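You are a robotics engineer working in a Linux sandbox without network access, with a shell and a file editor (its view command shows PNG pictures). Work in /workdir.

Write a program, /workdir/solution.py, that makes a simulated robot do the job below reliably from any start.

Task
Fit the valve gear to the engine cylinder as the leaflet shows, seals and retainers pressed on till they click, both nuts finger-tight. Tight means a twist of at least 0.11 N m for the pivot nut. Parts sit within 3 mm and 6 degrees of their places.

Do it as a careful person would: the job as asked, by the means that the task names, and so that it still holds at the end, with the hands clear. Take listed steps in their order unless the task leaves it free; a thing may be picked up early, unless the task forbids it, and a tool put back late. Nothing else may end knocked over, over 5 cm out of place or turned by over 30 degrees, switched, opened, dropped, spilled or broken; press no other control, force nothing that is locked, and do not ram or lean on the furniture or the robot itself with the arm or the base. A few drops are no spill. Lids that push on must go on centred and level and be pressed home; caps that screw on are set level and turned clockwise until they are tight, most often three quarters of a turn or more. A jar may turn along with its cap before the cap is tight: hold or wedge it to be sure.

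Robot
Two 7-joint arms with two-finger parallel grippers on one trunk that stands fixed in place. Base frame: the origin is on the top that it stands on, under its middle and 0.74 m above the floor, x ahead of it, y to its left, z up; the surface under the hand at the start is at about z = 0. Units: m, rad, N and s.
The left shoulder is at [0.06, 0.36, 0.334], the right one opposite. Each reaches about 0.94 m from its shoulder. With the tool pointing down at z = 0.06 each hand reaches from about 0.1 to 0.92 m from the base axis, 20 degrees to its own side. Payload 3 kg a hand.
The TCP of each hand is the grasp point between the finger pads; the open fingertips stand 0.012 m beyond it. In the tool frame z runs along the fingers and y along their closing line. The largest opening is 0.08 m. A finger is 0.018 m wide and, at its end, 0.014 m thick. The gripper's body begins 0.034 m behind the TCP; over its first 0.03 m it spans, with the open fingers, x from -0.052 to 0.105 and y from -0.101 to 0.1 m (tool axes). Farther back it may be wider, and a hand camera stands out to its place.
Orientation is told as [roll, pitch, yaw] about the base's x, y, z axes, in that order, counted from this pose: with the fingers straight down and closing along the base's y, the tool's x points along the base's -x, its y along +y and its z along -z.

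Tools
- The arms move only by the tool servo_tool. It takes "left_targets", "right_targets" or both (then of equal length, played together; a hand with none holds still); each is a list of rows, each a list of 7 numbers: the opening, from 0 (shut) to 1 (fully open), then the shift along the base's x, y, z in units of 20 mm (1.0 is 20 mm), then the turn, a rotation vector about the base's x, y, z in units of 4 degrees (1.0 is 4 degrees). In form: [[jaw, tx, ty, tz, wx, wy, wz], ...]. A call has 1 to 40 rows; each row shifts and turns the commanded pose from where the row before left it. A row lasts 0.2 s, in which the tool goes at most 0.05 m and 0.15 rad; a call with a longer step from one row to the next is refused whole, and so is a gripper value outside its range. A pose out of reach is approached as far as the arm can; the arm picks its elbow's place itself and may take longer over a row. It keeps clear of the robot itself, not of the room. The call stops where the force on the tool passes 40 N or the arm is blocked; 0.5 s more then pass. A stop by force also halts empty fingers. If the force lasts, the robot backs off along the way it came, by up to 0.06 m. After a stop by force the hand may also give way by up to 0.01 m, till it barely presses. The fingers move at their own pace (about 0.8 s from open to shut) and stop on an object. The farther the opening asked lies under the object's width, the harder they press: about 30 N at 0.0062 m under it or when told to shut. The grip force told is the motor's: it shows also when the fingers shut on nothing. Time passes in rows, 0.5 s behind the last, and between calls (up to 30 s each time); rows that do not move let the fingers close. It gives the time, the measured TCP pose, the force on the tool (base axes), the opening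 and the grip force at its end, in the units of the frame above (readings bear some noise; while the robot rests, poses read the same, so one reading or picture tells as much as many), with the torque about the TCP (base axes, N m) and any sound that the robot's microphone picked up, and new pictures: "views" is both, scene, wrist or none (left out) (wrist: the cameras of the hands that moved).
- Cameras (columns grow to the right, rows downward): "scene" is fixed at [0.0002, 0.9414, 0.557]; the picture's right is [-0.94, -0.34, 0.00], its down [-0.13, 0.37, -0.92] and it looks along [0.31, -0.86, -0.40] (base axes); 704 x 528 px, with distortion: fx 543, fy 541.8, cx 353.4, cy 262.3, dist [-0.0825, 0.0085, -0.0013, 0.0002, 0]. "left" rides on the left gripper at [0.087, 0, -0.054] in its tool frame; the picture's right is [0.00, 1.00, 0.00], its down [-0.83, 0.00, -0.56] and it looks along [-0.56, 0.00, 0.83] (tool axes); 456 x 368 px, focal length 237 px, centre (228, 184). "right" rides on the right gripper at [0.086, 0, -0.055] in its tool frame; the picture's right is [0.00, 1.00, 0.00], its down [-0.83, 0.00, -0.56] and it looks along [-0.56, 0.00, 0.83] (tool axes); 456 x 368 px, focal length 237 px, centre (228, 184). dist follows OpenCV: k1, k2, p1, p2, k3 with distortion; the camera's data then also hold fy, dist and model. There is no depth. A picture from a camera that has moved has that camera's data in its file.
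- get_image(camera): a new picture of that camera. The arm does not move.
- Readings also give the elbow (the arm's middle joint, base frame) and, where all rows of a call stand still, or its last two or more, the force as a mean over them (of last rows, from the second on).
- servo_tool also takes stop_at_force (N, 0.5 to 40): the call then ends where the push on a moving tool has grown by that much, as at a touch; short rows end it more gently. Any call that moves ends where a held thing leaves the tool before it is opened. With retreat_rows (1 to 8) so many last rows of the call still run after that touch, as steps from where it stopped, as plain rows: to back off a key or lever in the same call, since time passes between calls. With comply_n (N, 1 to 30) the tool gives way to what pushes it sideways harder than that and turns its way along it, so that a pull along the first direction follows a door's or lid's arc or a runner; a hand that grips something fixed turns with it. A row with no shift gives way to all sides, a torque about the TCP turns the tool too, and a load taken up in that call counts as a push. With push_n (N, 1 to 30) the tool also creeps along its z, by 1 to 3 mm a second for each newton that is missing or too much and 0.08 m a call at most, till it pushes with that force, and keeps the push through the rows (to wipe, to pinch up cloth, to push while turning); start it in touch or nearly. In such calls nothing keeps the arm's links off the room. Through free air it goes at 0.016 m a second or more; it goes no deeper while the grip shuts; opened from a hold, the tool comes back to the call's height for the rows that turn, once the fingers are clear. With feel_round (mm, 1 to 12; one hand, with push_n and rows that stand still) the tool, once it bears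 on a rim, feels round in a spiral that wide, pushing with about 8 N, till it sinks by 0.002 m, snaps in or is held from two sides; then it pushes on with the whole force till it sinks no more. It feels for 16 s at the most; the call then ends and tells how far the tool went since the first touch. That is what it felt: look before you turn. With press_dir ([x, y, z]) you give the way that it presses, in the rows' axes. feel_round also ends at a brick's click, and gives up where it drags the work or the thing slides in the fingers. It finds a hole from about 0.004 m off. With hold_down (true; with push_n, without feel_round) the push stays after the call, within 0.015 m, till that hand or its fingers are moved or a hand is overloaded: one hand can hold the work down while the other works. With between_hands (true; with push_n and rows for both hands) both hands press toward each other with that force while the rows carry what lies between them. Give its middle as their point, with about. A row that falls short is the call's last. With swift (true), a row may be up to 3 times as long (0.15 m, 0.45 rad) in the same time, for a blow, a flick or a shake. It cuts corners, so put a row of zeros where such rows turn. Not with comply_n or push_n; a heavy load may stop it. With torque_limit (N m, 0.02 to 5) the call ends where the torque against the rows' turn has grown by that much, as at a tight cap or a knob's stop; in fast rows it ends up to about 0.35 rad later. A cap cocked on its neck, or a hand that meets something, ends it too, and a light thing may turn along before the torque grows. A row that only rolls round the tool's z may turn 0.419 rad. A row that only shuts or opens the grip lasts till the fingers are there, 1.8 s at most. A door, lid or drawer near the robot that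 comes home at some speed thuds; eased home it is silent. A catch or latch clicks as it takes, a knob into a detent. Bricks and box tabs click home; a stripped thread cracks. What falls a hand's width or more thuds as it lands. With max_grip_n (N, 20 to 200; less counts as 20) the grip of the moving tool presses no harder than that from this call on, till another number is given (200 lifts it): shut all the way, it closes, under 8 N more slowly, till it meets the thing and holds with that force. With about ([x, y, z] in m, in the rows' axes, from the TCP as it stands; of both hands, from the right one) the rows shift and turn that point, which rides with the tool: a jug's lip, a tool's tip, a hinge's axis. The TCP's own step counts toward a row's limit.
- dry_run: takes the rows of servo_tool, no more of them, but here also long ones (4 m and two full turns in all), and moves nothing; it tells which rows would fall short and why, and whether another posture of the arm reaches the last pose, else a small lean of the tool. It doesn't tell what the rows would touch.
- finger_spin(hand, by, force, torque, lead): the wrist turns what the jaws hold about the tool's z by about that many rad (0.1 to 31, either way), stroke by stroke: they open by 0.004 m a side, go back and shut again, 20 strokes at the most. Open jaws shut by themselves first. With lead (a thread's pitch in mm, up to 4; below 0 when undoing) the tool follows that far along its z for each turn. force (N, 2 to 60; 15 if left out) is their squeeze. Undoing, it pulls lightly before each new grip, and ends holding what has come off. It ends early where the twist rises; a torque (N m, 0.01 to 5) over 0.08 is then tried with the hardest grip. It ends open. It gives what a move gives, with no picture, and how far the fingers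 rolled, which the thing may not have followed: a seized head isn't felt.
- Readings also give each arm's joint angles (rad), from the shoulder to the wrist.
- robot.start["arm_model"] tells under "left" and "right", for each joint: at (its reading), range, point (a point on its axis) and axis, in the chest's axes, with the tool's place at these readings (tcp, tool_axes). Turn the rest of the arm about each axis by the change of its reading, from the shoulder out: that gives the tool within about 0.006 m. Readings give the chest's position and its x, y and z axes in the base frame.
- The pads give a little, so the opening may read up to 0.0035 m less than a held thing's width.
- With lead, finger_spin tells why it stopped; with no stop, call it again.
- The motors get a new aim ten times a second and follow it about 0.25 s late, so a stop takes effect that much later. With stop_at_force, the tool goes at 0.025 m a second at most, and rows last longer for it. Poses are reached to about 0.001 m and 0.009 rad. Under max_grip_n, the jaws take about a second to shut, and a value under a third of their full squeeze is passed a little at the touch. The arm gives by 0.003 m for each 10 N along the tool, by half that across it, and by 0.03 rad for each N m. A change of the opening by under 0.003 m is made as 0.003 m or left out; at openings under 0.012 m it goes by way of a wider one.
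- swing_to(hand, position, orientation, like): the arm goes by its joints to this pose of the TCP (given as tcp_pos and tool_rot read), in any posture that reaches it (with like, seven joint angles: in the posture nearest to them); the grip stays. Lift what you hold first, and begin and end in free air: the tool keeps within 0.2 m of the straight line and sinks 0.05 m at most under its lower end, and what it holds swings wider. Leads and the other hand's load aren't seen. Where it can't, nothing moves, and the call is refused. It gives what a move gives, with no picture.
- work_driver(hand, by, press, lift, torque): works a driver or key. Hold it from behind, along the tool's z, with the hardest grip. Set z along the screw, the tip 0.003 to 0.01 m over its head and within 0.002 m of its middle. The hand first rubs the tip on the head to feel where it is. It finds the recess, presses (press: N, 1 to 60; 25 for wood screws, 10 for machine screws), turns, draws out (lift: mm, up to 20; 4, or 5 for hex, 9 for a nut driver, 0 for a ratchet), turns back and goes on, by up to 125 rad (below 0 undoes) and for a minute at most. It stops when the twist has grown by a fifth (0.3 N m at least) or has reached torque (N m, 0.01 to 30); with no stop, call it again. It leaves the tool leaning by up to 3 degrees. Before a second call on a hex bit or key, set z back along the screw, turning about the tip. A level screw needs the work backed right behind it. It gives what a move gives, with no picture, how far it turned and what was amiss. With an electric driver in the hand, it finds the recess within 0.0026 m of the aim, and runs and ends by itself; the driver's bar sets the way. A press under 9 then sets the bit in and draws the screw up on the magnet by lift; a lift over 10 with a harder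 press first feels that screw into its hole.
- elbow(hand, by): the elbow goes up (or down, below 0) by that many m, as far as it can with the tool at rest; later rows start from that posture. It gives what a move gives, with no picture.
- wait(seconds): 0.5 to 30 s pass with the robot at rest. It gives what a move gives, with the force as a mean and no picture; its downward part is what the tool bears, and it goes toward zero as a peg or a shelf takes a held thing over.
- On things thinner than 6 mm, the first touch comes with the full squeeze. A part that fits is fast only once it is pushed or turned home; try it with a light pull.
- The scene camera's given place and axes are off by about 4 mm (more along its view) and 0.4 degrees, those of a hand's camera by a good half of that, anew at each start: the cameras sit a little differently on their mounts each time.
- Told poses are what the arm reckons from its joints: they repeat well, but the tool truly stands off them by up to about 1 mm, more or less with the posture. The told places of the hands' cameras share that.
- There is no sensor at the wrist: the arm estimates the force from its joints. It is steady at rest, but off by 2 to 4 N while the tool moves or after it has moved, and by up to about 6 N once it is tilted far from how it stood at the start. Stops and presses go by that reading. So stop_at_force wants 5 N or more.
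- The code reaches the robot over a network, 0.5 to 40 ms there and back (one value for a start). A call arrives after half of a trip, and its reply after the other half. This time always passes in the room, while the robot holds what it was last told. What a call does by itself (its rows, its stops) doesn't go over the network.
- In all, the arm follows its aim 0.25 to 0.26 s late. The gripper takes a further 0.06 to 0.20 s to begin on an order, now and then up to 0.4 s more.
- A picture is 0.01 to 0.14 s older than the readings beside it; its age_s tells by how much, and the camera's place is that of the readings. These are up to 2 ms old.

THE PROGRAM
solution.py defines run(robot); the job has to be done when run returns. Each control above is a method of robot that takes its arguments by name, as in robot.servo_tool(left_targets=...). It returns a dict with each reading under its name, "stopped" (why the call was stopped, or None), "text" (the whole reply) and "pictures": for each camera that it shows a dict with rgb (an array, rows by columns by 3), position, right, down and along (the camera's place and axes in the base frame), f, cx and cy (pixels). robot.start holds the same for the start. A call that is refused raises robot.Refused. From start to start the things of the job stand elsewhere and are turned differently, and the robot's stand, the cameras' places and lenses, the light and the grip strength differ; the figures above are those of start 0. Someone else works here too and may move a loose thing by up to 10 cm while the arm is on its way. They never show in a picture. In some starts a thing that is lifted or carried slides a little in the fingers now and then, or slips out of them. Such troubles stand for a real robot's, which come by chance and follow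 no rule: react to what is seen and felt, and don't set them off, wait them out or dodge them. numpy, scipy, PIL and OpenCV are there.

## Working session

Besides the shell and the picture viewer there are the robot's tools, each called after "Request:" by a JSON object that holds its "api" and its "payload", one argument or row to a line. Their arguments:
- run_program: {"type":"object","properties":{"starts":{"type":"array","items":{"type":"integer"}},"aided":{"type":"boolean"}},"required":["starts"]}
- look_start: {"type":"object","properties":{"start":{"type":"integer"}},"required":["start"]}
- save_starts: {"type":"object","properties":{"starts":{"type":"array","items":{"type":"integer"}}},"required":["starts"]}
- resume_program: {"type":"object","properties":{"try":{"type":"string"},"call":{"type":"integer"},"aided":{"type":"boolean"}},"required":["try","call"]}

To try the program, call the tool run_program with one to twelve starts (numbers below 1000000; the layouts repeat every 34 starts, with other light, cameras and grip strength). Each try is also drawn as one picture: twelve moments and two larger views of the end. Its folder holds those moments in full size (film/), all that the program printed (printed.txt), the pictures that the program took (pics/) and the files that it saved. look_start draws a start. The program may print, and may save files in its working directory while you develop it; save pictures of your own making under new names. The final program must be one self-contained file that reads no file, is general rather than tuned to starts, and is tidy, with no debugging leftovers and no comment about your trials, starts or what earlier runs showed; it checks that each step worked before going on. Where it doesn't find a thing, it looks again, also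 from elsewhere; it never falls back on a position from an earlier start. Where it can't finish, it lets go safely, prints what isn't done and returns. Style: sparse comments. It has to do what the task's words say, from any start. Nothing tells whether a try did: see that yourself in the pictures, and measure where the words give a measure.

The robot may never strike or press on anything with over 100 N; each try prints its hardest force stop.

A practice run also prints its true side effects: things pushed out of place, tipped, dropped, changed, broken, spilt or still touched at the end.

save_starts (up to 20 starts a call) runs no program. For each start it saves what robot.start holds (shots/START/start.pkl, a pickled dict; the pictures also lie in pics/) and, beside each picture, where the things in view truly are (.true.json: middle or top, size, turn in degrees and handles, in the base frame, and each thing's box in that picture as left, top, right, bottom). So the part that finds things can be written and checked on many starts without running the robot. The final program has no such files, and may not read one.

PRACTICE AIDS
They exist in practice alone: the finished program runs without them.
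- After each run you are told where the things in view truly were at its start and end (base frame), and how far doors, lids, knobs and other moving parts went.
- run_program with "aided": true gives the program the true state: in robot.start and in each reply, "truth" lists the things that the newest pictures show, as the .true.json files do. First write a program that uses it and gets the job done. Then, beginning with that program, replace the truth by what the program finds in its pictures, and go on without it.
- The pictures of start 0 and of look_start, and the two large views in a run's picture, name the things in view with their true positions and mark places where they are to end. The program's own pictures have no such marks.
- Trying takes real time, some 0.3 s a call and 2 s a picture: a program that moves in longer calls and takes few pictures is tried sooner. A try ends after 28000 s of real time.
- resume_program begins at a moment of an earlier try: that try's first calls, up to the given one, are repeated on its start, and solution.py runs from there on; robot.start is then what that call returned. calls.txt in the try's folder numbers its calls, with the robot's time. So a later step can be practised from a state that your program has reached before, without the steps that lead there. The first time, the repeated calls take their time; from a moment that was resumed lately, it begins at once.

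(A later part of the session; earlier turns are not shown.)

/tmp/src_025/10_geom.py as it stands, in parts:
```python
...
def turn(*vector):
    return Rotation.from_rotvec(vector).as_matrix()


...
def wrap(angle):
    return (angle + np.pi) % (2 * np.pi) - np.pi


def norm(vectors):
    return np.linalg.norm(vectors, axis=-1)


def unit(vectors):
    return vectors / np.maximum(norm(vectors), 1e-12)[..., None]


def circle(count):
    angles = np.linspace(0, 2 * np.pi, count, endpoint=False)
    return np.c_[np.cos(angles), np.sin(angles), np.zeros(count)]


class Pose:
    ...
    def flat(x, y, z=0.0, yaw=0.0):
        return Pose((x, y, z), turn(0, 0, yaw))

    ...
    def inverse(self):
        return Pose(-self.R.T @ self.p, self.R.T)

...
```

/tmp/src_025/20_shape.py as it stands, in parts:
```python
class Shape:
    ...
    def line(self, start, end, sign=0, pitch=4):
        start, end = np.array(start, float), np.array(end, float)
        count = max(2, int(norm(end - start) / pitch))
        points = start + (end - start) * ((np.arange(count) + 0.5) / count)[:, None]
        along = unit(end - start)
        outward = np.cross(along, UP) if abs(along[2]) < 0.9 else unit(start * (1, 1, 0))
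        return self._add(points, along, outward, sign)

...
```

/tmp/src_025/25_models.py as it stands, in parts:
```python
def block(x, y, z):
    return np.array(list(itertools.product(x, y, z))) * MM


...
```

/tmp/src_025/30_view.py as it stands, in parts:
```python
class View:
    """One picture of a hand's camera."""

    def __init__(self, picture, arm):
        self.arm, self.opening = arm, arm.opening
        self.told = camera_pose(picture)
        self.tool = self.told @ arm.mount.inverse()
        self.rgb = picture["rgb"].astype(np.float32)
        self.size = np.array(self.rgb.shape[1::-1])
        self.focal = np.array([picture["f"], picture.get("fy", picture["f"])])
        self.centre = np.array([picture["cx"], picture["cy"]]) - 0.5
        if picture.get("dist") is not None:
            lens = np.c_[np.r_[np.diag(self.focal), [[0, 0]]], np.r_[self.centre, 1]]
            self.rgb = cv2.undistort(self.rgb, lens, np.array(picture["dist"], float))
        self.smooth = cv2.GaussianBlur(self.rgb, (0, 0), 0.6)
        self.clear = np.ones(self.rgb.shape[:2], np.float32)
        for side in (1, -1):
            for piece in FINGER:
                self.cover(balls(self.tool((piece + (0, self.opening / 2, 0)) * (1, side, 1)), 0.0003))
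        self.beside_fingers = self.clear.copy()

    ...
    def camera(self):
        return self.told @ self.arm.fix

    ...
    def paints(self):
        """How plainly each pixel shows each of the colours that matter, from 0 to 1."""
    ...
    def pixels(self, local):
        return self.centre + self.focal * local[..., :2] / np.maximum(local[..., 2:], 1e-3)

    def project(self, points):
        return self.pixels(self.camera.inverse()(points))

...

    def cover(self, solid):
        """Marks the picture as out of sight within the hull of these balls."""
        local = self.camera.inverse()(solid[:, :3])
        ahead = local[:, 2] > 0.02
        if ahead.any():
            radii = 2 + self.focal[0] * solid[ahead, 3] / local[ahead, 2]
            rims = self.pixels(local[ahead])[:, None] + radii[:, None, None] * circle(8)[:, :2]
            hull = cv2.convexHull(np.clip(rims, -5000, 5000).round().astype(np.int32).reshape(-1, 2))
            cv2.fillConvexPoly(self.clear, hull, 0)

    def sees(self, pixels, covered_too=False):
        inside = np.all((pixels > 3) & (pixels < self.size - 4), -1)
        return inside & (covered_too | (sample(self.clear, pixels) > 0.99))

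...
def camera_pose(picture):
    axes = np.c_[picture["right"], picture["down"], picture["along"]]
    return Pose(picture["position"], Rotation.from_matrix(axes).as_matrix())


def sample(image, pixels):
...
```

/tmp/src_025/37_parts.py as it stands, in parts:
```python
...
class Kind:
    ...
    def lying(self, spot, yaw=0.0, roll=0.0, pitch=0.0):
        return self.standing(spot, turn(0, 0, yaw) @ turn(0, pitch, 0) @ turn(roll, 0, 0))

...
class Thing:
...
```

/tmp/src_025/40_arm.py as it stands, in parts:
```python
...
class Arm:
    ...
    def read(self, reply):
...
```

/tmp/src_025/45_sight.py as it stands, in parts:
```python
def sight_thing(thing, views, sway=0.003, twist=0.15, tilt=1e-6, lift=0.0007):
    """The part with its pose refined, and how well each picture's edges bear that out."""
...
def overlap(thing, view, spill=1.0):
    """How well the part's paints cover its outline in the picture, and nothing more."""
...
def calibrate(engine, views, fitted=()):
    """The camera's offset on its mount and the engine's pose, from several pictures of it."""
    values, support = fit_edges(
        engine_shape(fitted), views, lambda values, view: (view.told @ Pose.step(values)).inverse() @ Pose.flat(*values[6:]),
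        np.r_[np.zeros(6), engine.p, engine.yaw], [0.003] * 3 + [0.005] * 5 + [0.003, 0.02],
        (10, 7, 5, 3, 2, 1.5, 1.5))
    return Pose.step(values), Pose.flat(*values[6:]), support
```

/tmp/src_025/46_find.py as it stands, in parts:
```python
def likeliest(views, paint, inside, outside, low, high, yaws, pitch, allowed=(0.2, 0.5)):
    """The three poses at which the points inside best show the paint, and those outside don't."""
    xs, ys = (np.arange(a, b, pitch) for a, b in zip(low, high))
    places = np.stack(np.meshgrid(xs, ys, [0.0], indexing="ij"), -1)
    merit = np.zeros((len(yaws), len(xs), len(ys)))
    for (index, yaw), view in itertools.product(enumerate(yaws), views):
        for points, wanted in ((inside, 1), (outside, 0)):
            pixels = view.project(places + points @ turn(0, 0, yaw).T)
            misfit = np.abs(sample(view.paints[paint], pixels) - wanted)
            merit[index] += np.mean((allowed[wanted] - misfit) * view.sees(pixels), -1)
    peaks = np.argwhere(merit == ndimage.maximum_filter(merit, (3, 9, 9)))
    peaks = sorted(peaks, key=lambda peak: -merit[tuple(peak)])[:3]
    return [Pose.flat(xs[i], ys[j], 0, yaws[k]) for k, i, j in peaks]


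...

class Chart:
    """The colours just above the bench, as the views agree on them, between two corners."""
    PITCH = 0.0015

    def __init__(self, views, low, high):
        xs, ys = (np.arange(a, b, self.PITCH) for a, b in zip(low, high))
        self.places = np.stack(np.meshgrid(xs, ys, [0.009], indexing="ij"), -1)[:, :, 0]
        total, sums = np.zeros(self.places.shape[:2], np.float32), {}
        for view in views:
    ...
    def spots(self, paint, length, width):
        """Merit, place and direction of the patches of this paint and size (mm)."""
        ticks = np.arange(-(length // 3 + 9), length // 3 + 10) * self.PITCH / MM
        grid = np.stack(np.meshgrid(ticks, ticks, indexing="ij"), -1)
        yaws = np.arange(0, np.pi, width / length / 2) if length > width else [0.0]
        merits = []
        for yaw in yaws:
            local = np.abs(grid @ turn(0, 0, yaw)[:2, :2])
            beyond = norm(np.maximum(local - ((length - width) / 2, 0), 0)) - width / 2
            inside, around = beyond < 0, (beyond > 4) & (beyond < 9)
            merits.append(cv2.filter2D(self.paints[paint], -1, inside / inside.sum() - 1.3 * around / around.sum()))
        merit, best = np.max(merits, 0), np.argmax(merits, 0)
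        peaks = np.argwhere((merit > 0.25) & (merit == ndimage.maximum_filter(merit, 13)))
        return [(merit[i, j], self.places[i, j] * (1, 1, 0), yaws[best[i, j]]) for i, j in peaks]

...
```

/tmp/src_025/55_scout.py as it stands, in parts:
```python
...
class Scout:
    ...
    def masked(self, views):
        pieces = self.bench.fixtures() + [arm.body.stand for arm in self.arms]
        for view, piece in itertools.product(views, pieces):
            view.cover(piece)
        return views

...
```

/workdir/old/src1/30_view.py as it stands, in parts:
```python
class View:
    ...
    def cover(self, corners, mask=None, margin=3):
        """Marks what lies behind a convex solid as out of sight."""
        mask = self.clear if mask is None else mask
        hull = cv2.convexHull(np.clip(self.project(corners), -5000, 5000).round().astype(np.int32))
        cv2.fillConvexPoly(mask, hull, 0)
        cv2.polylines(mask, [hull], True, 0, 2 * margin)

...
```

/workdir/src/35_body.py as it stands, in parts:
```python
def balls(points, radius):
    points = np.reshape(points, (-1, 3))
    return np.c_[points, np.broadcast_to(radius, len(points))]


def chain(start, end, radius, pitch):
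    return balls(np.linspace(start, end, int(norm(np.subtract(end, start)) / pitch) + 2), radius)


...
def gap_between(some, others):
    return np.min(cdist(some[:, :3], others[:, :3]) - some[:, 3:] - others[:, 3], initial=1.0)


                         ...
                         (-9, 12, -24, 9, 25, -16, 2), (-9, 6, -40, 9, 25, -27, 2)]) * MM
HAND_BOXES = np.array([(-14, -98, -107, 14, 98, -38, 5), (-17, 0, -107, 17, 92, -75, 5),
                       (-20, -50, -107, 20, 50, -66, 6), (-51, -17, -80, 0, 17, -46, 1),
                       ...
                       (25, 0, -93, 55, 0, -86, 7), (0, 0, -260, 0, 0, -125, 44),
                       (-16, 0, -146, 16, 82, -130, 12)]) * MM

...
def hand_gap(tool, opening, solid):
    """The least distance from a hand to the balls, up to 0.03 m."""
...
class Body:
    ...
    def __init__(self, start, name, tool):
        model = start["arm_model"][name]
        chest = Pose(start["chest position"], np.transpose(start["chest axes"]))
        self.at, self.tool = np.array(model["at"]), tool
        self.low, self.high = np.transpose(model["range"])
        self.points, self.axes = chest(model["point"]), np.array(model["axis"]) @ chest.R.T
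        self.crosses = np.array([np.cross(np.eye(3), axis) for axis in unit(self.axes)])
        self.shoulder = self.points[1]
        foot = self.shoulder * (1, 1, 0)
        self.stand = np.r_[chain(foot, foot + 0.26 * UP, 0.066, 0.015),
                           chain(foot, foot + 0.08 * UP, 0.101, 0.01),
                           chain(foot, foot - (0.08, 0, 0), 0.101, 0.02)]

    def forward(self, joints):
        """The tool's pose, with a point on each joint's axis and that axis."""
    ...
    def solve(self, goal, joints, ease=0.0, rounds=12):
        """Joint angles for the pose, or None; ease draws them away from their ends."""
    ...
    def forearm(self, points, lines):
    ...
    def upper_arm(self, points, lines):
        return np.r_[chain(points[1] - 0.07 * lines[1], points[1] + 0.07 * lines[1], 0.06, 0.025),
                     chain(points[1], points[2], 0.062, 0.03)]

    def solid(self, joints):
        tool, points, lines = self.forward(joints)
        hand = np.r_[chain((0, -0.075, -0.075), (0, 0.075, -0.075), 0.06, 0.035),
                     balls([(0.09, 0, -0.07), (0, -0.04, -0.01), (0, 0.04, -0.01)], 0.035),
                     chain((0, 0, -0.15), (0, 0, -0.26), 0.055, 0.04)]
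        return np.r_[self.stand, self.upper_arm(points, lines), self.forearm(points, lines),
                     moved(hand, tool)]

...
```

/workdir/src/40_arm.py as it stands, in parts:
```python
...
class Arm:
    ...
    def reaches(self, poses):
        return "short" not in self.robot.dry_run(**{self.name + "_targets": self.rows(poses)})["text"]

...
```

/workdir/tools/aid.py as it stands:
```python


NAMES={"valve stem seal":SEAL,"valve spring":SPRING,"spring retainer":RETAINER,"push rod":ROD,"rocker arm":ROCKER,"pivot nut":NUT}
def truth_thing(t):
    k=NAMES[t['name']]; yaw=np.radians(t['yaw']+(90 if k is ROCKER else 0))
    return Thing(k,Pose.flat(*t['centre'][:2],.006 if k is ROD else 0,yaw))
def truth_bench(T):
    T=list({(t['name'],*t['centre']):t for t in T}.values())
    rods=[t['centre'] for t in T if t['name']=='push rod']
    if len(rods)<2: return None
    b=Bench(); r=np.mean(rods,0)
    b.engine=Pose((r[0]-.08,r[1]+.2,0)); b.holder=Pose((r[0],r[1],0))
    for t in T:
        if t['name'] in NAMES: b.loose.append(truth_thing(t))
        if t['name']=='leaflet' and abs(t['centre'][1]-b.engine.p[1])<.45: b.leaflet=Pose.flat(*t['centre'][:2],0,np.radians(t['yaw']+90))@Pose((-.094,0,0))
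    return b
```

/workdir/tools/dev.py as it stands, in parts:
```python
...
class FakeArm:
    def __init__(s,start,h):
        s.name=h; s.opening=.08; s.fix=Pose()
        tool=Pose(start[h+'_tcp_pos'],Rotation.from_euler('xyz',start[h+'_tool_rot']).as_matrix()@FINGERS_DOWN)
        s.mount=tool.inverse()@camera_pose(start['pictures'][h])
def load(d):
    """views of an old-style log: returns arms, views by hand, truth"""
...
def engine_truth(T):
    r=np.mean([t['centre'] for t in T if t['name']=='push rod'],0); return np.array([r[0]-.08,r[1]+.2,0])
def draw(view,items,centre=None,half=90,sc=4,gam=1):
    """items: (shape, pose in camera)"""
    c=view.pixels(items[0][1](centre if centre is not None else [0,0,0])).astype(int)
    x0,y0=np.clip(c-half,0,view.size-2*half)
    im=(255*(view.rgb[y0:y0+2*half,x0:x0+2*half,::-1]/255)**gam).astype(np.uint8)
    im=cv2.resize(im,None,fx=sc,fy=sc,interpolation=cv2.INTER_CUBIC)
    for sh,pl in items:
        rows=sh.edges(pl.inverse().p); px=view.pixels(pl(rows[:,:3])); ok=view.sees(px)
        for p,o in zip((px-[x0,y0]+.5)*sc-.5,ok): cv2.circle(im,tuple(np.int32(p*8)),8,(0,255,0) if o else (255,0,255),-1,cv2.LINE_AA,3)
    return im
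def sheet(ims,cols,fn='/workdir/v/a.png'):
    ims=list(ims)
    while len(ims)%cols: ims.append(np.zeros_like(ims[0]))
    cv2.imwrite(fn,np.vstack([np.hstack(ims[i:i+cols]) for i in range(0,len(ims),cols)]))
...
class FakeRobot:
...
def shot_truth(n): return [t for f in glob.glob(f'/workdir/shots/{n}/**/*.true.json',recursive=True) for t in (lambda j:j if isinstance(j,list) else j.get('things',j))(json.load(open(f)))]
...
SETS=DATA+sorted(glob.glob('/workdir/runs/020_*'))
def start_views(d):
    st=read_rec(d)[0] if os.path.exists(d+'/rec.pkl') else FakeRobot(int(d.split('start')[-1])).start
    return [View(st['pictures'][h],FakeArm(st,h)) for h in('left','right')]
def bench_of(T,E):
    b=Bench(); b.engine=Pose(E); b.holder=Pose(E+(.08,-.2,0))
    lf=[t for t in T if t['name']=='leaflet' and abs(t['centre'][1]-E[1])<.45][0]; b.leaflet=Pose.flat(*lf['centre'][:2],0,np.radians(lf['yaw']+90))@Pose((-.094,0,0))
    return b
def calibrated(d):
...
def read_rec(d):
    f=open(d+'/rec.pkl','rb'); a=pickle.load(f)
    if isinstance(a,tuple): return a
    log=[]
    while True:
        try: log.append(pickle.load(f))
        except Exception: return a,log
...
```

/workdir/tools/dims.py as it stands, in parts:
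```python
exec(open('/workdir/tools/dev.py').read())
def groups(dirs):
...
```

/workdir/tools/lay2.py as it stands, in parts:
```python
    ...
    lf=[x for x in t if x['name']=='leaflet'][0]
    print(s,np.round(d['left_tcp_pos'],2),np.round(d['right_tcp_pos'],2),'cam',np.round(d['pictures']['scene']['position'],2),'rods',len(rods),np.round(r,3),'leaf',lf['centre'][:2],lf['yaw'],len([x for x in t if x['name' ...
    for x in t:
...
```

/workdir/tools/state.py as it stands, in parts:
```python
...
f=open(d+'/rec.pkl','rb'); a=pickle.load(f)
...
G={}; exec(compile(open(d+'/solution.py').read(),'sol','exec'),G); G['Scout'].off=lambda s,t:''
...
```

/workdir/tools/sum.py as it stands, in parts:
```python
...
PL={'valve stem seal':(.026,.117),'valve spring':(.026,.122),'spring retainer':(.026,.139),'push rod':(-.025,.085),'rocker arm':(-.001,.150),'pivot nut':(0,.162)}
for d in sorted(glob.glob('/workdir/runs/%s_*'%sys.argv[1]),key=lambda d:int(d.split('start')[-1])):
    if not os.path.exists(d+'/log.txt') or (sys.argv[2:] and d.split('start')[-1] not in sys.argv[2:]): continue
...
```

View /workdir/v/a.png

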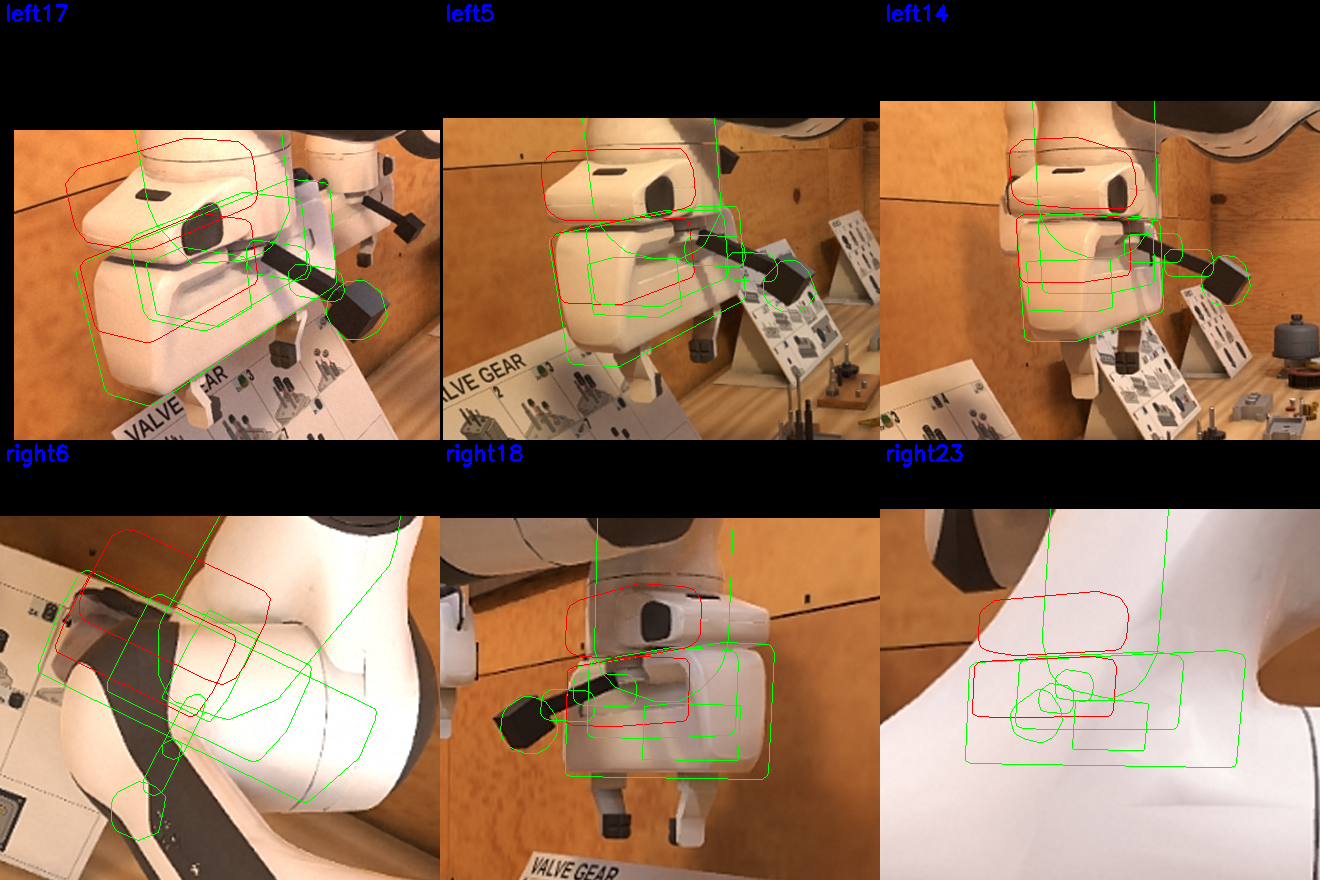

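```bash
cd /workdir && sed -i 's/(-17, 0, -107, 17, 92, -75, 5)/(-17, -92, -107, 17, 92, -75, 5)/; s/(-16, 0, -146, 16, 82, -130, 12)/(-16, -82, -146, 16, 82, -130, 12)/' src/35_body.py && cat > /tmp/r4.py <<'EOF'
exec(open('/workdir/tools/dev.py').read())
import re
trunk=np.vstack(TRUNK_PIECES)
def gaps(a,o,q,oq):
    tool,p,l=a.body.forward(q); F=a.body.forearm(p,l); U=a.body.upper_arm(p,l); O=o.body.solid(oq)
    return np.array([hand_gap(tool,.08,trunk),hand_gap(tool,.08,U),hand_gap(tool,.08,a.body.stand),hand_gap(tool,.08,O),gap_between(F,trunk),gap_between(F,a.body.stand),gap_between(F,O),gap_between(U,trunk),gap_between(U,O)]).clip(-1,.099)*1000
print('hand: trunk upper stand other | fore: trunk stand other | upper: trunk other')
mins=[]
for d in sorted(glob.glob('/workdir/runs/02[45]_*')):
    if not os.path.exists(d+'/rec.pkl'): continue
    try: st,log=read_rec(d)
    except Exception: continue
    rb=FakeRobot(st); arms={h:Arm(rb,h) for h in('left','right')}; shown=0
    for i,(n,k,o) in enumerate(log):
        if n=='dry_run':
            h='left' if 'left_targets' in k else 'right'; a=arms[h]; ot=arms['left' if h=='right' else 'right']
            pose=a.pose; q=a.joints; G=[]
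            for r in k[h+'_targets']:
                pose=Pose(pose.p+np.array(r[1:4])*.02,turn(*np.array(r[4:])*np.radians(4))@pose.R); q2=a.body.solve(pose,q,rounds=20)
                if q2 is None: break
                q=q2; G.append(gaps(a,ot,q,ot.joints))
            if 'short' in o['text']:
                shown+=1
                if shown<4: print(d[-11:],i,h,np.min(G,0).round().astype(int),a.joints,re.sub(r'\s+',' ',o['text'])[:110])
            elif G: mins.append(np.min(G,0))
        for h,a in arms.items():
            if h+'_tcp_pos' in o: a.read(o)
mins=np.array(mins); print(len(mins)); print(np.sort(mins,0)[:6].round().astype(int))
EOF
OMP_NUM_THREADS=1 python3 /tmp/r4.py
```

```text
hand: trunk upper stand other | fore: trunk stand other | upper: trunk other
025_start74 498 left [ 29  30  30  30 -54  99  99  99  99] [ 1.26 -0.07  0.28  2.44  0.07  0.81 -2.47] left hand would fall short: row 1, 2, 3, 4, 5, 6 (row 1: the arm would meet the robot's body; short by 0.047 m
025_start76 199 left [18 30 30 30 99 52 99 99 99] [ 2.36 -1.38 -1.07  2.91 -1.04  1.5   1.89] left hand would fall short: row 6 (row 6: the arm would meet the robot's body; short by 0.013 m and 0.0 rad; a
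025_start76 201 left [30 30 30 30 99 52 99 99 99] [ 2.25 -1.24 -1.    2.93 -0.96  1.35 -2.64] left hand would fall short: row 3, 4, 5, 6 (row 3: the arm would meet the robot's body; short by 0.029 m and 0
025_start76 203 left [19 30 30 30 99 52 99 99 99] [ 2.32 -1.34 -1.06  2.92 -1.02  1.45 -2.85] left hand would fall short: row 3, 4, 5, 6 (row 3: the arm would meet the robot's body; short by 0.029 m and 0
446
[[  4  30  30  10 -49  66   5  27  99]
 [  9  30  30  10 -28  69  13  43  99]
 [ 11  30  30  10  -9  70  15  48  99]
 [ 13  30  30  12   7  78  26  77  99]
 [ 20  30  30  13  10  84  26  83  99]
 [ 22  30  30  13  10  85  34  86  99]]
```

```bash
cd /workdir && cat > /tmp/r5.py <<'EOF'
exec(open('/workdir/tools/dev.py').read())
import re
trunk=np.vstack(TRUNK_PIECES)
st,log=read_rec('/workdir/runs/025_start76'); rb=FakeRobot(st); a=Arm(rb,'left')
for i,(n,k,o) in enumerate(log):
    if n=='dry_run' and 'short' in o['text']:
        pose=a.pose; q=a.joints; G=[]
        for r in k['left_targets']:
            pose=Pose(pose.p+np.array(r[1:4])*.02,turn(*np.array(r[4:])*np.radians(4))@pose.R); q=a.body.solve(pose,q,rounds=20)
        tool,p,l=a.body.forward(q)
        print(i,pose.p,round(np.degrees(wrap(pose.yaw-np.pi))),q,p[3],p[4],re.sub(r'\s+',' ',o['text'])[28:].replace("the arm would meet the robot's body",'BODY')[:200])
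    if 'left_tcp_pos' in o: a.read(o)
print(a.body.low,a.body.high,st['arm_model']['left'].keys(), [k for k in st if k not in('pictures',)])
EOF
OMP_NUM_THREADS=1 python3 /tmp/r5.py | cut -c1-330 | sed -n '1,5p;$p'
```

```text
Traceback (most recent call last):
  File "/tmp/r5.py", line 10, in <module>
    tool,p,l=a.body.forward(q)
             ~~~~~~~~~~~~~~^^^
  File "src", line 499, in forward
TypeError: unsupported operand type(s) for -: 'NoneType' and 'float'
```

```bash
cd /workdir && sed -i 's/q=a.body.solve(pose,q,rounds=20)$/q2=a.body.solve(pose,q,rounds=20); q=q if q2 is None else q2/' /tmp/r5.py; OMP_NUM_THREADS=1 python3 /tmp/r5.py | cut -c1-330 | sed -n '1,7p;$p'
```

```text
199 [0.13 0.09 0.03] -15 [ 2.56 -1.19 -1.85  2.91 -1.75  1.14  2.05] [0.36 0.46 0.43] [0.18 0.15 0.25] row 6 (row 6: BODY; short by 0.013 m and 0.0 rad; another posture of the arm reaches the last pose)
201 [0.13 0.09 0.03] 90 [ 2.72 -0.93 -1.94  2.87 -1.73  0.86 -2.33] [0.34 0.4  0.5 ] [0.19 0.15 0.24] row 3, 4, 5, 6 (row 3: BODY; short by 0.029 m and 0.0 rad; another posture of the arm reaches the last pose)
203 [0.13 0.09 0.03] 75 [ 2.62 -1.12 -1.92  2.88 -1.79  1.05 -2.63] [0.36 0.44 0.45] [0.19 0.15 0.24] row 3, 4, 5, 6 (row 3: BODY; short by 0.029 m and 0.0 rad; another posture of the arm reaches the last pose)
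205 [0.13 0.09 0.03] 105 [ 2.73 -0.91 -1.94  2.87 -1.72  0.84 -2.06] [0.34 0.4  0.51] [0.19 0.15 0.24] row 3, 4, 5, 6 (row 3: BODY; short by 0.029 m and 0.0 rad; another posture of the arm reaches the last pose)
207 [0.13 0.09 0.03] -75 [ 2.73 -0.9  -1.94  2.87 -1.72  0.83  1.08] [0.34 0.4  0.51] [0.19 0.15 0.24] row 6 (row 6: BODY; short by 0.013 m and 0.0 rad; another posture of the arm reaches the last pose)
209 [0.13 0.09 0.03] -90 [ 2.67 -1.03 -1.93  2.88 -1.76  0.95  0.79] [0.35 0.42 0.47] [0.19 0.15 0.24] row 6 (row 6: BODY; short by 0.012 m and 0.0 rad; another posture of the arm reaches the last pose)
211 [0.13 0.09 0.03] 165 [ 2.73 -0.9  -1.94  2.87 -1.72  0.83 -1.02] [0.33 0.4  0.51] [0.19 0.15 0.24] row 6 (row 6: BODY; short by 0.013 m and 0.0 rad; another posture of the arm reaches the last pose)
[-2.86 -1.73 -2.86  0.1  -2.86 -0.58 -3.65] [2.86 1.73 2.86 3.04 2.86 3.12 2.08] dict_keys(['at', 'range', 'point', 'axis', 'slides', 'tcp', 'tool_axes']) ['stopped', 'text', 't', 'left_tcp_pos', 'left_tool_rot', 'left_force', 'left_wrist_torque', 'left_grip_width', 'left_gripper_force', 'left_joint angles', 'left_elbow', 'right
```

```bash
cd /workdir && cat > tools/mkset.py <<'EOF'
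"""collects the survey views of logged runs into /tmp/sets/*.pkl"""
exec(open('/workdir/tools/dev.py').read())
os.makedirs('/tmp/sets',exist_ok=True)
for d in sorted(sum([glob.glob('/workdir/runs/%s_*'%r) for r in sys.argv[1:]],[])):
    if not os.path.exists(d+'/rec.pkl'): continue
    try: st,log=read_rec(d)
    except Exception: continue
    n=int(d.split('start')[-1]); T0=shot_truth(n%34)
    rb=FakeRobot(st); arms={h:Arm(rb,h) for h in('left','right')}; pics=[]
    for i,(nm,k,o) in enumerate(log):
        for h,a in arms.items():
            if h+'_tcp_pos' in o: a.read(o)
        for h,p in o.get('pictures',{}).items():
            if h in arms:
                c=camera_pose(p); dist=-c.p[2]/c.R[2,2]
                pics.append(dict(i=i,h=h,p=p,op=arms[h].opening,truth=o.get('truth') or [],far=min(abs(dist-x) for x in(.33,.4,.45,.5))<.004 and arms[h].opening>.07,tool=arms[h].pose))
    if not any(q['truth'] for q in pics): continue
    rods=[t['centre'] for q in pics[:14] for t in q['truth'] if t['name']=='push rod']
    rods=list({round(r[1],2):r for r in rods}.values())
    r=np.mean(rods,0); E=np.array([r[0]-.08,r[1]+.2,0])
    fix={}
    for h,a in arms.items():
        C=[q for q in pics if q['h']==h and abs(q['tool'].p[2]-.225)<.003 and norm((q['tool'].p-E)[:2])<.045 and q['op']>.07][:5]
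        for q in C: q['far']=False
        a.opening=.08; f=calibrate(Pose(E),[View(q['p'],a) for q in C])[0] if len(C)>2 else Pose(); fix[h]=(f.p,f.R)
    groups=[]
    for q in pics:
        if q['far']:
            if not groups or q['i']-groups[-1][-1]['i']>25 or len(groups[-1])>=14: groups.append([])
            groups[-1].append(q)
    lf=[t for q in pics for t in q['truth'] if t['name']=='leaflet' and abs(t['centre'][1]-E[1])<.45]
    kept=0
    for g in groups:
        if len(g)<5 or kept>=5: continue
        kept+=1
        T=list({(t['name'],*np.round(t['centre'],3)):t for q in g for t in q['truth']}.values())
        pickle.dump(dict(E=E,fix=fix,leaflet=lf[0],T=T,n=n,views=[(q['h'],q['p']) for q in g],mount={h:(a.mount.p,a.mount.R) for h,a in arms.items()}),open('/tmp/sets/%s_%d.pkl'%(d.split('/')[-1].replace('start',''),g[0]['i']),'wb'))
    print(d[-11:],[len(g) for g in groups][:8])
EOF
cat >> tools/dev.py <<'EOF'
class _A: pass
def load_set(fn):
    S=pickle.load(open(fn,'rb')); arms={}
    for h in S['fix']:
        a=arms[h]=_A(); a.name=h; a.opening=.08; a.fix=Pose(*S['fix'][h]); a.mount=Pose(*S['mount'][h])
    job=Job(FakeRobot(0)); job.bench=job.planner.bench=bench_of([S['leaflet']],S['E'])
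    return job,[View(p,arms[h]) for h,p in S['views']],S['T']
EOF
OMP_NUM_THREADS=1 python3 tools/mkset.py 024 025 | tr '\n' ' '; ls /tmp/sets | wc -l; du -sh /tmp/sets
```

```text
024_start35 [14, 2] 024_start41 [14, 14, 2, 14, 6, 6] 025_start71 [8, 6] 025_start73 [8, 6] 025_start74 [8, 14] 025_start76 [14, 2] 025_start77 [8, 6, 12] 025_start78 [8, 14, 14] 025_start79 [14, 2, 14, 14, 4] 025_start80 [8, 6] 025_start81 [8] 025_start82 [14, 2, 14, 14, 14, 6, 14, 14] 30
154M	/tmp/sets
```

```bash
cd /workdir && python3 - <<'EOF'
import re
p='src/30_view.py'; s=open(p).read()
s=s.replace('''        self.rgb = picture["rgb"].astype(np.float32)
        self.size = np.array(self.rgb.shape[1::-1])
''','''        rgb = picture["rgb"].astype(np.float32)
        self.size = np.array(rgb.shape[1::-1])
''').replace('''            self.rgb = cv2.undistort(self.rgb, lens, np.array(picture["dist"], float))
        self.smooth = cv2.GaussianBlur(self.rgb, (0, 0), 0.6)
        self.clear = np.ones(self.rgb.shape[:2], np.float32)
''','''            rgb = cv2.undistort(rgb, lens, np.array(picture["dist"], float))
        self.smooth = cv2.GaussianBlur(rgb, (0, 0), 0.6)
        self.clear = np.ones(rgb.shape[:2], np.float32)
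''')
a=s.index('        local = self.camera.inverse()(solid[:, :3])\n        ahead'); b=s.index('    def sees(')
s=s[:a]+'''        local = self.camera.inverse()(solid[:, :3])[:, None] + solid[:, None, 3:] * SPOKES
        local = local[local[..., 2] > 0.01]
        if len(local):
            hull = cv2.convexHull(np.clip(self.pixels(local), -2e4, 2e4).round().astype(np.int32))
            cv2.fillConvexPoly(self.clear, hull, 0)
            cv2.polylines(self.clear, [hull], True, 0, 3)

'''+s[b:]
s=s.replace('class View:','SPOKES = 1.06 * unit(block(*[(-1, 0, 1)] * 3))\n\n\nclass View:',1)
open(p,'w').write(s)
p='tools/dev.py'; s=open(p).read(); s=s.replace('view.rgb[','view.smooth['); open(p,'w').write(s)
p='src/35_body.py'; s=open(p).read()
s=s.replace('''        self.stand = np.r_[chain(foot, foot + 0.26 * UP, 0.066, 0.015),
                           chain(foot, foot + 0.08 * UP, 0.101, 0.01),
                           chain(foot, foot - (0.08, 0, 0), 0.101, 0.02)]
''','''        self.stand_pieces = [chain(foot, foot + 0.26 * UP, 0.066, 0.015), chain(foot, foot + 0.08 * UP, 0.101, 0.01),
                             chain(foot, foot - (0.08, 0, 0), 0.101, 0.02)]
        self.stand = np.vstack(self.stand_pieces)
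''')
open(p,'w').write(s)
p='src/55_scout.py'; s=open(p).read()
s=s.replace("[arm.body.stand for arm in self.arms]","[piece for arm in self.arms for piece in arm.body.stand_pieces]")
open(p,'w').write(s)
EOF
cat > /tmp/c1.py <<'EOF'
exec(open('/workdir/tools/dev.py').read())
import time
def all_sets():
    for fn in sorted(glob.glob('/tmp/sets/*.pkl')):
        job,V,T=load_set(fn); job.masked(V); yield fn[10:-4],job.bench,V,T
    for d in SETS:
        V,T,b=calibrated(d); V=[v for v in V if not(v.camera.p[2]<.315 and norm((v.tool.p-b.engine.p)[:2])<.08)]; yield d[-11:],b,V,T
R=[]
for name,b,V,T in all_sets():
    chart=Chart(V,(0,b.engine.p[1]-.65),b.engine.p[:2]+(.4,.42))
    for kind in SEAL,ROCKER,SPRING,NUT,RETAINER:
        tr=[t for t in T if NAMES.get(t['name']) is kind and t['centre'][2]<.04]
        sp=sorted(chart.spots(kind.paints[0],*kind.patch),key=lambda s:-s[0])[:10]
        hit=set()
        for m,pl,yaw in sp:
            th=Thing(kind,kind.lying(pl,yaw,0)); vs=[v for v in V if v.sees(v.project(th.solid[:,:3])).all()]
            vs=sorted(vs,key=lambda v:norm(v.camera.p-th.middle))[:3]
            best=(0,0)
            for y in ((0,np.pi) if kind is ROCKER else (0,.5) if kind is NUT else (0,)) if vs else ():
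                f,s=sight_thing(Thing(kind,kind.lying(pl,yaw+y,0)),vs); o=np.mean([overlap(f,v) for v in vs])
                if s.mean()+o>sum(best): best=(s.mean(),o)
            ok=[i for i,t in enumerate(tr) if norm((t['centre']-pl)[:2])<.012]; hit|=set(ok)
            R.append((name,kind.name,float(m),*map(float,best),len(vs),(tr[ok[0]]['tilt'] if ok else None),(pl-b.engine.p)[:2]))
        for i,t in enumerate(tr):
            if i not in hit: R.append((name,kind.name,0,0,0,-1,t['tilt'],(t['centre']-b.engine.p)[:2]))
pickle.dump(R,open('/tmp/cand.pkl','wb'))
EOF
sed -i 's/(merit > 0.25) & (merit/(merit > 0.1) \& (merit/' src/46_find.py; time OMP_NUM_THREADS=1 python3 /tmp/c1.py
```

```text
real	2m25.591s
user	2m23.841s
sys	0m3.816s
```

```bash
cd /workdir && cat > /tmp/c2.py <<'EOF'
import pickle,numpy as np,cv2
R=pickle.load(open('/tmp/cand.pkl','rb')); ims=[]
for k in('seal','rocker arm','spring','nut','retainer'):
    im=np.full((330,330,3),255,np.uint8)
    for g in range(0,11,2): cv2.line(im,(15+g*30,15),(15+g*30,315),(230,)*3); cv2.line(im,(15,15+g*30),(315,15+g*30),(230,)*3)
    for n,kk,m,s,o,nv,t,p in R:
        if kk==k:
            c=(0,0,255) if t is None and p[1]>-.4 else (255,150,0) if t is None else (0,160,0) if t<10 else (200,0,200)
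            cv2.circle(im,(int(15+300*m),int(315-300*s)),2,c,-1)
            if t is not None and (m<.35 or s<.4): print(n,k,'m %.2f s %.2f o %.2f nv %d tilt %d'%(m,s,o,nv,t),p.round(2))
    ims.append(cv2.putText(im,k,(200,310),0,.5,0))
cv2.imwrite('/workdir/v/a.png',np.vstack([np.hstack(ims[:3]),np.hstack(ims[3:]+[ims[0]*0])]))
EOF
python3 /tmp/c2.py
```

```text
024_41_60 seal m 0.29 s 0.27 o 0.21 nv 3 tilt 0 [0.11 0.26]
025_82_201 seal m 0.97 s 0.39 o 0.57 nv 3 tilt 0 [-0.15  0.25]
025_76_4 rocker arm m 0.92 s 0.00 o 0.00 nv 0 tilt 0 [ 0.08 -0.12]
025_77_407 rocker arm m 0.40 s 0.26 o 0.42 nv 3 tilt 90 [-0.06 -0.4 ]
/009_start8 rocker arm m 0.90 s 0.00 o 0.00 nv 0 tilt 0 [ 0.07 -0.12]
024_41_194 spring m 0.67 s 0.37 o 0.58 nv 3 tilt 90 [-0.01 -0.1 ]
```

View /workdir/v/a.png

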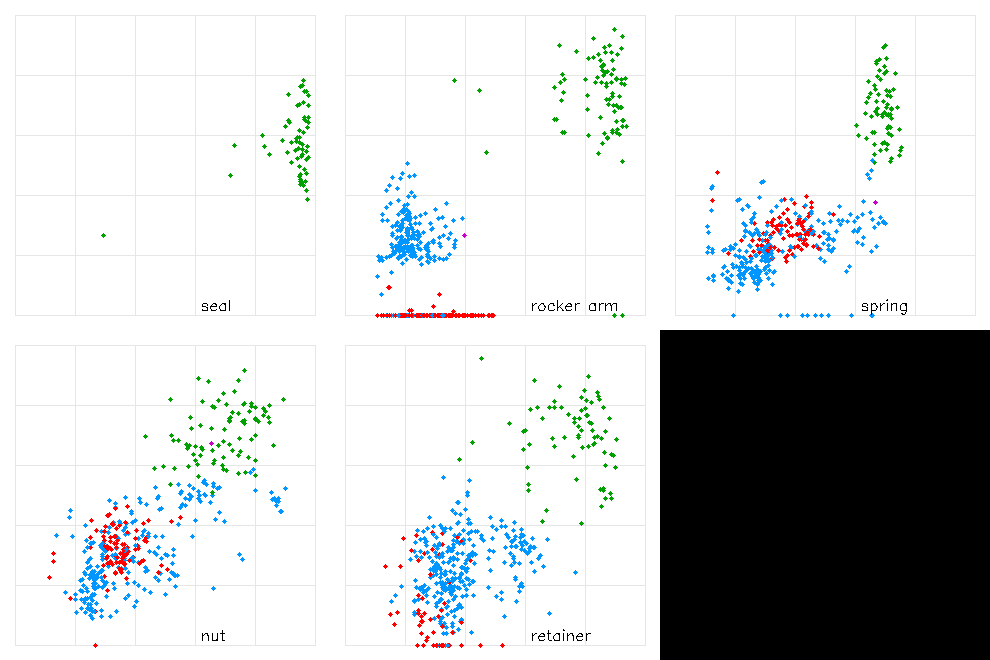

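```bash
cd /workdir && python3 - <<'EOF'
p='src/46_find.py'; s=open(p).read()
a=s.index('class Chart:')
s=s[:a]+'''def lattice(low, high, pitch, heights):
    xs, ys = (np.arange(a, b, pitch) for a, b in zip(low, high))
    return np.stack(np.meshgrid(xs, ys, heights, indexing="ij"), -1)


class Chart:
    """The colours just above a level, as the views agree on them, between two corners."""
    PITCH = 0.0015

    def __init__(self, views, low, high, level=0.0):
        self.places = lattice(low, high, self.PITCH, [level + 0.009])[:, :, 0]
        total, sums = np.zeros(self.places.shape[:2], np.float32), {}
        for view in views:
            pixels = view.project(self.places)
            weight = np.float32(view.sees(pixels) * (0.3 / norm(self.places - view.camera.p)) ** 3)
            total += weight
            for name, paint in view.paints.items():
                sums[name] = sums.get(name, 0) + weight * sample(paint, pixels)
        self.paints = {name: value / (total + 0.03) for name, value in sums.items()}

    def spots(self, kind):
        """Merit, place and direction of the patches that look like the part; the best first."""
        length, width = kind.patch
        ticks = np.arange(-(length // 3 + 9), length // 3 + 10) * self.PITCH / MM
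        grid = np.stack(np.meshgrid(ticks, ticks, indexing="ij"), -1)
        merit, yaws = np.zeros((2, *self.places.shape[:2]), np.float32)
        for yaw in np.arange(0, np.pi, width / length / 2) if length > width else [0.0]:
            local = np.abs(grid @ turn(0, 0, yaw)[:2, :2])
            beyond = norm(np.maximum(local - ((length - width) / 2, 0), 0)) - width / 2
            inside, around = beyond < 0, (beyond > 4) & (beyond < 9)
            match = cv2.filter2D(self.paints[kind.paints[0]], -1, inside / inside.sum() - 1.3 * around / around.sum())
            yaws[match > merit] = yaw + np.pi / 2 * (kind is ROD)
            merit = np.maximum(merit, match)
        peaks = np.argwhere((merit > 0.15) & (merit == ndimage.maximum_filter(merit, 13)))
        return sorted([(merit[i, j], self.places[i, j] - 0.009 * UP, yaws[i, j]) for i, j in peaks],
                      key=operator.itemgetter(0), reverse=True)


def find_clutter(views, known, low, high):
    """Balls over whatever else stands on the bench: the columns of space that no view looks through."""
    places = lattice(low, high, 0.01, np.arange(0.004, 0.16, 0.014))
    free, filled = np.zeros((2, *places.shape[:3]), bool)
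    for view in views:
        foreign = ndimage.binary_opening(view.paints["any"] > 0.6)
        own = np.ones_like(view.clear)
        for thing in known:
            view.cover(thing.solid + (0, 0, 0, 0.004), own)
        pixels = view.project(places)
        off = sample(np.float32(ndimage.distance_transform_edt(~foreign)), pixels)
        off *= norm(places - view.camera.p) / view.focal[0]
        free |= view.sees(pixels) & (off > 0.007)
        filled |= view.sees(pixels) & (off < 0.004) & (sample(own, pixels) > 0.5)
    for thing in known:
        free |= cdist(places.reshape(-1, 3)[:, :2], thing.solid[::3, :2]).min(1).reshape(free.shape) < 0.02
    taken = np.logical_and.accumulate(~free, 2) & filled[..., :1]
    return balls(places[taken & ~ndimage.binary_erosion(taken)], 0.002)
'''
s=s.replace('''    xs, ys = (np.arange(a, b, pitch) for a, b in zip(low, high))
    places = np.stack(np.meshgrid(xs, ys, [0.0], indexing="ij"), -1)
    merit = np.zeros((len(yaws), len(xs), len(ys)))''','''    places = lattice(low, high, pitch, [0.0])
    merit = np.zeros((len(yaws), *places.shape[:2]))''').replace("Pose.flat(xs[i], ys[j], 0, yaws[k])","Pose.flat(*places[i, j, 0], yaws[k])")
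# move lattice up
a=s.index('def lattice'); b=s.index('class Chart')
s='\n\n'+s[a:b]+s[:a].lstrip('\n')+s[b:]
open(p,'w').write(s)
p='src/30_view.py'; s=open(p).read()
s=s.replace('''    def cover(self, solid):
        """Marks the picture as out of sight within the hull of these balls."""
''','''    def cover(self, solid, mask=None):
        """Marks the picture as out of sight within the hull of these balls."""
        mask = self.clear if mask is None else mask
''').replace("cv2.fillConvexPoly(self.clear, hull, 0)","cv2.fillConvexPoly(mask, hull, 0)").replace("cv2.polylines(self.clear, [hull]","cv2.polylines(mask, [hull]")
open(p,'w').write(s)
EOF
cat > /tmp/c3.py <<'EOF'
exec(open('/workdir/tools/dev.py').read())
ims=[]
for fn in sys.argv[1:]:
    job,V,T=load_set('/tmp/sets/%s.pkl'%fn); job.masked(V); b=job.bench
    known=[truth_thing(t) for t in T if t['name'] in NAMES and t['centre'][2]<.08]
    lo,hi=np.array((0,b.engine.p[1]-.65)),b.engine.p[:2]+(.4,.42)
    C=find_clutter(V,known,lo,hi); P=lattice(lo,hi,.0025,[0.])[:,:,0]; im=np.zeros(P.shape); w=np.zeros(P.shape[:2])+1e-6
    for v in V:
        px=v.project(P); ww=v.sees(px)*(.3/norm(P-v.camera.p))**6; im+=ww[...,None]*sample(v.smooth,px); w+=ww
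    im=np.uint8(im/w[...,None])[...,::-1].copy()
    for c in C[np.argsort(C[:,2])]:
        col=cv2.applyColorMap(np.uint8([[c[2]/.16*255]]),cv2.COLORMAP_JET)[0,0].tolist(); cv2.circle(im,tuple(np.int32((c[:2]-lo)[::-1]/.0025)),1,col,-1)
    ims.append(cv2.putText(im[:276][::-1,::-1].copy(),fn+' %d'%len(C),(5,15),0,.5,(0,255,0)))
sheet([cv2.resize(i,(430,276)) for i in ims],3)
EOF
ls /tmp/sets | tr '\n' ' '; time OMP_NUM_THREADS=1 python3 /tmp/c3.py 025_77_4 025_71_4 025_73_4 025_74_4 025_76_4 025_78_4 025_79_4 025_80_4 025_81_4
```

```text
024_35_4.pkl 024_41_194.pkl 024_41_4.pkl 024_41_524.pkl 024_41_60.pkl 024_41_724.pkl 025_71_304.pkl 025_71_4.pkl 025_73_203.pkl 025_73_4.pkl 025_74_164.pkl 025_74_3.pkl 025_76_4.pkl 025_77_313.pkl 025_77_4.pkl 025_77_407.pkl 025_78_122.pkl 025_78_4.pkl 025_78_401.pkl 025_79_226.pkl 025_79_268.pkl 025_79_3.pkl 025_80_4.pkl 025_80_67.pkl 025_81_3.pkl 025_82_138.pkl 025_82_201.pkl 025_82_273.pkl 025_82_321.pkl 025_82_4.pkl Traceback (most recent call last):
  File "/tmp/c3.py", line 4, in <module>
    job,V,T=load_set('/tmp/sets/%s.pkl'%fn); job.masked(V); b=job.bench
            ~~~~~~~~^^^^^^^^^^^^^^^^^^^^^^^
  File "<string>", line 104, in load_set
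FileNotFoundError: [Errno 2] No such file or directory: '/tmp/sets/025_74_4.pkl'

real	0m8.518s
user	0m8.236s
sys	0m0.245s
```

View /workdir/v/a.png

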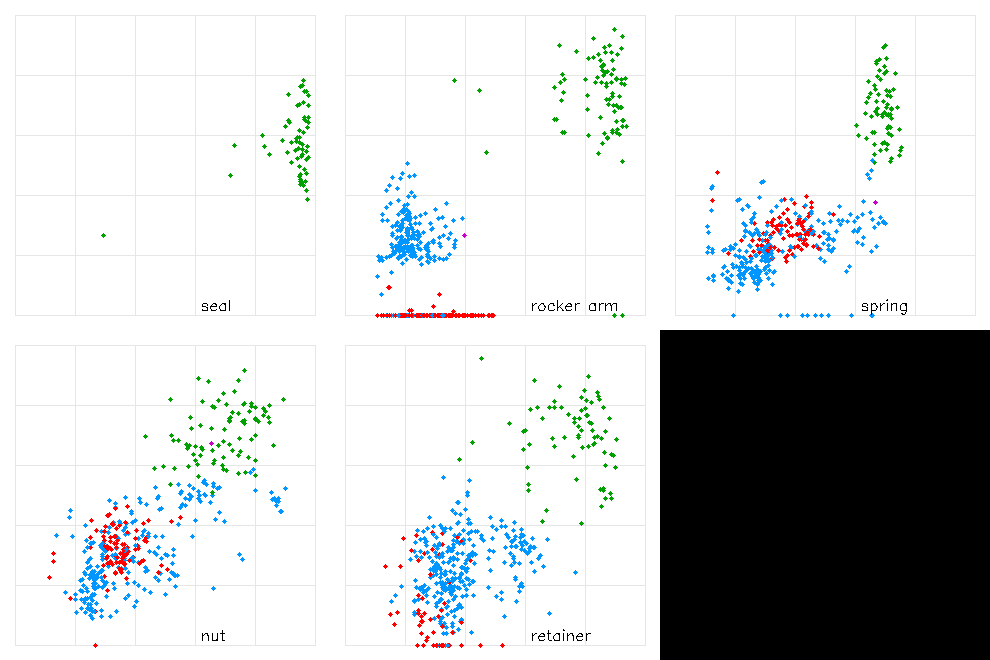

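```bash
cd /workdir && time OMP_NUM_THREADS=1 python3 /tmp/c3.py 025_77_4 025_77_313 025_73_4 025_74_3 025_76_4 025_78_4 025_79_3 025_80_67 025_81_3
```

```text
real	0m26.717s
user	0m26.252s
sys	0m0.360s
```

View /workdir/v/a.png

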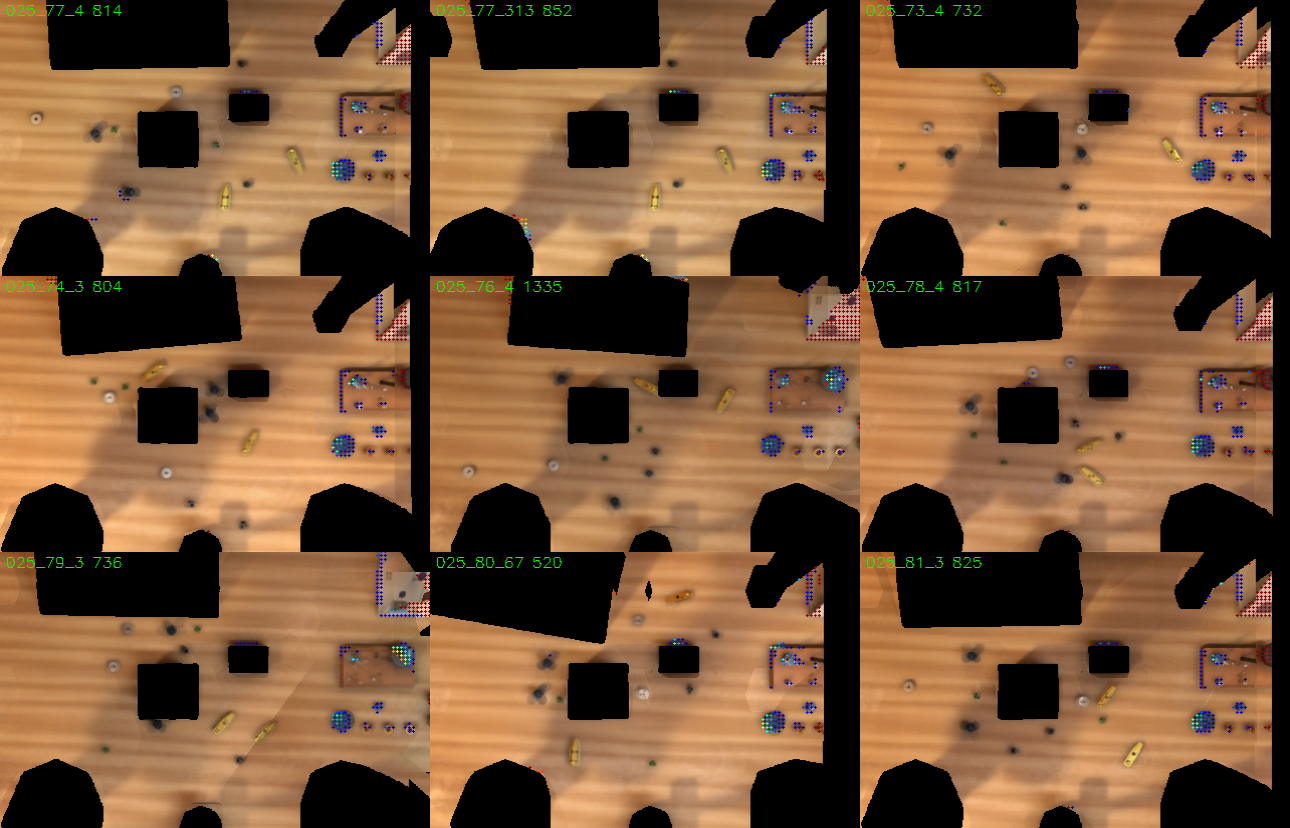

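```bash
cd /workdir && grep -h -B6 "slipped" runs/02[345]_*/log.txt | grep -E "slipped|^(seal|spring|retainer|push rod|rocker|nut) " | cut -c1-75 | sed 's/TROUBLE a part slipped out of the fingers/   SLIP/' | paste -s -d' ' | sed 's/ \(seal\|spring\|retainer\|push rod\|rocker arm\|nut\) /\n\1 /g' | cut -c1-150; grep -c . runs/025_*/log.txt | head -0; grep -h "^MEM" runs/02[56]*/log.txt
```

```text
   SLIP [0.31 0.03 0.11] stopped in row 7    SLIP [ 0.48 -0.18  0.23] stopped (righ    SLIP [ 0.31 -0.2   0.12] stopped in ro    SLIP [0.39 0.34 0.08]
```

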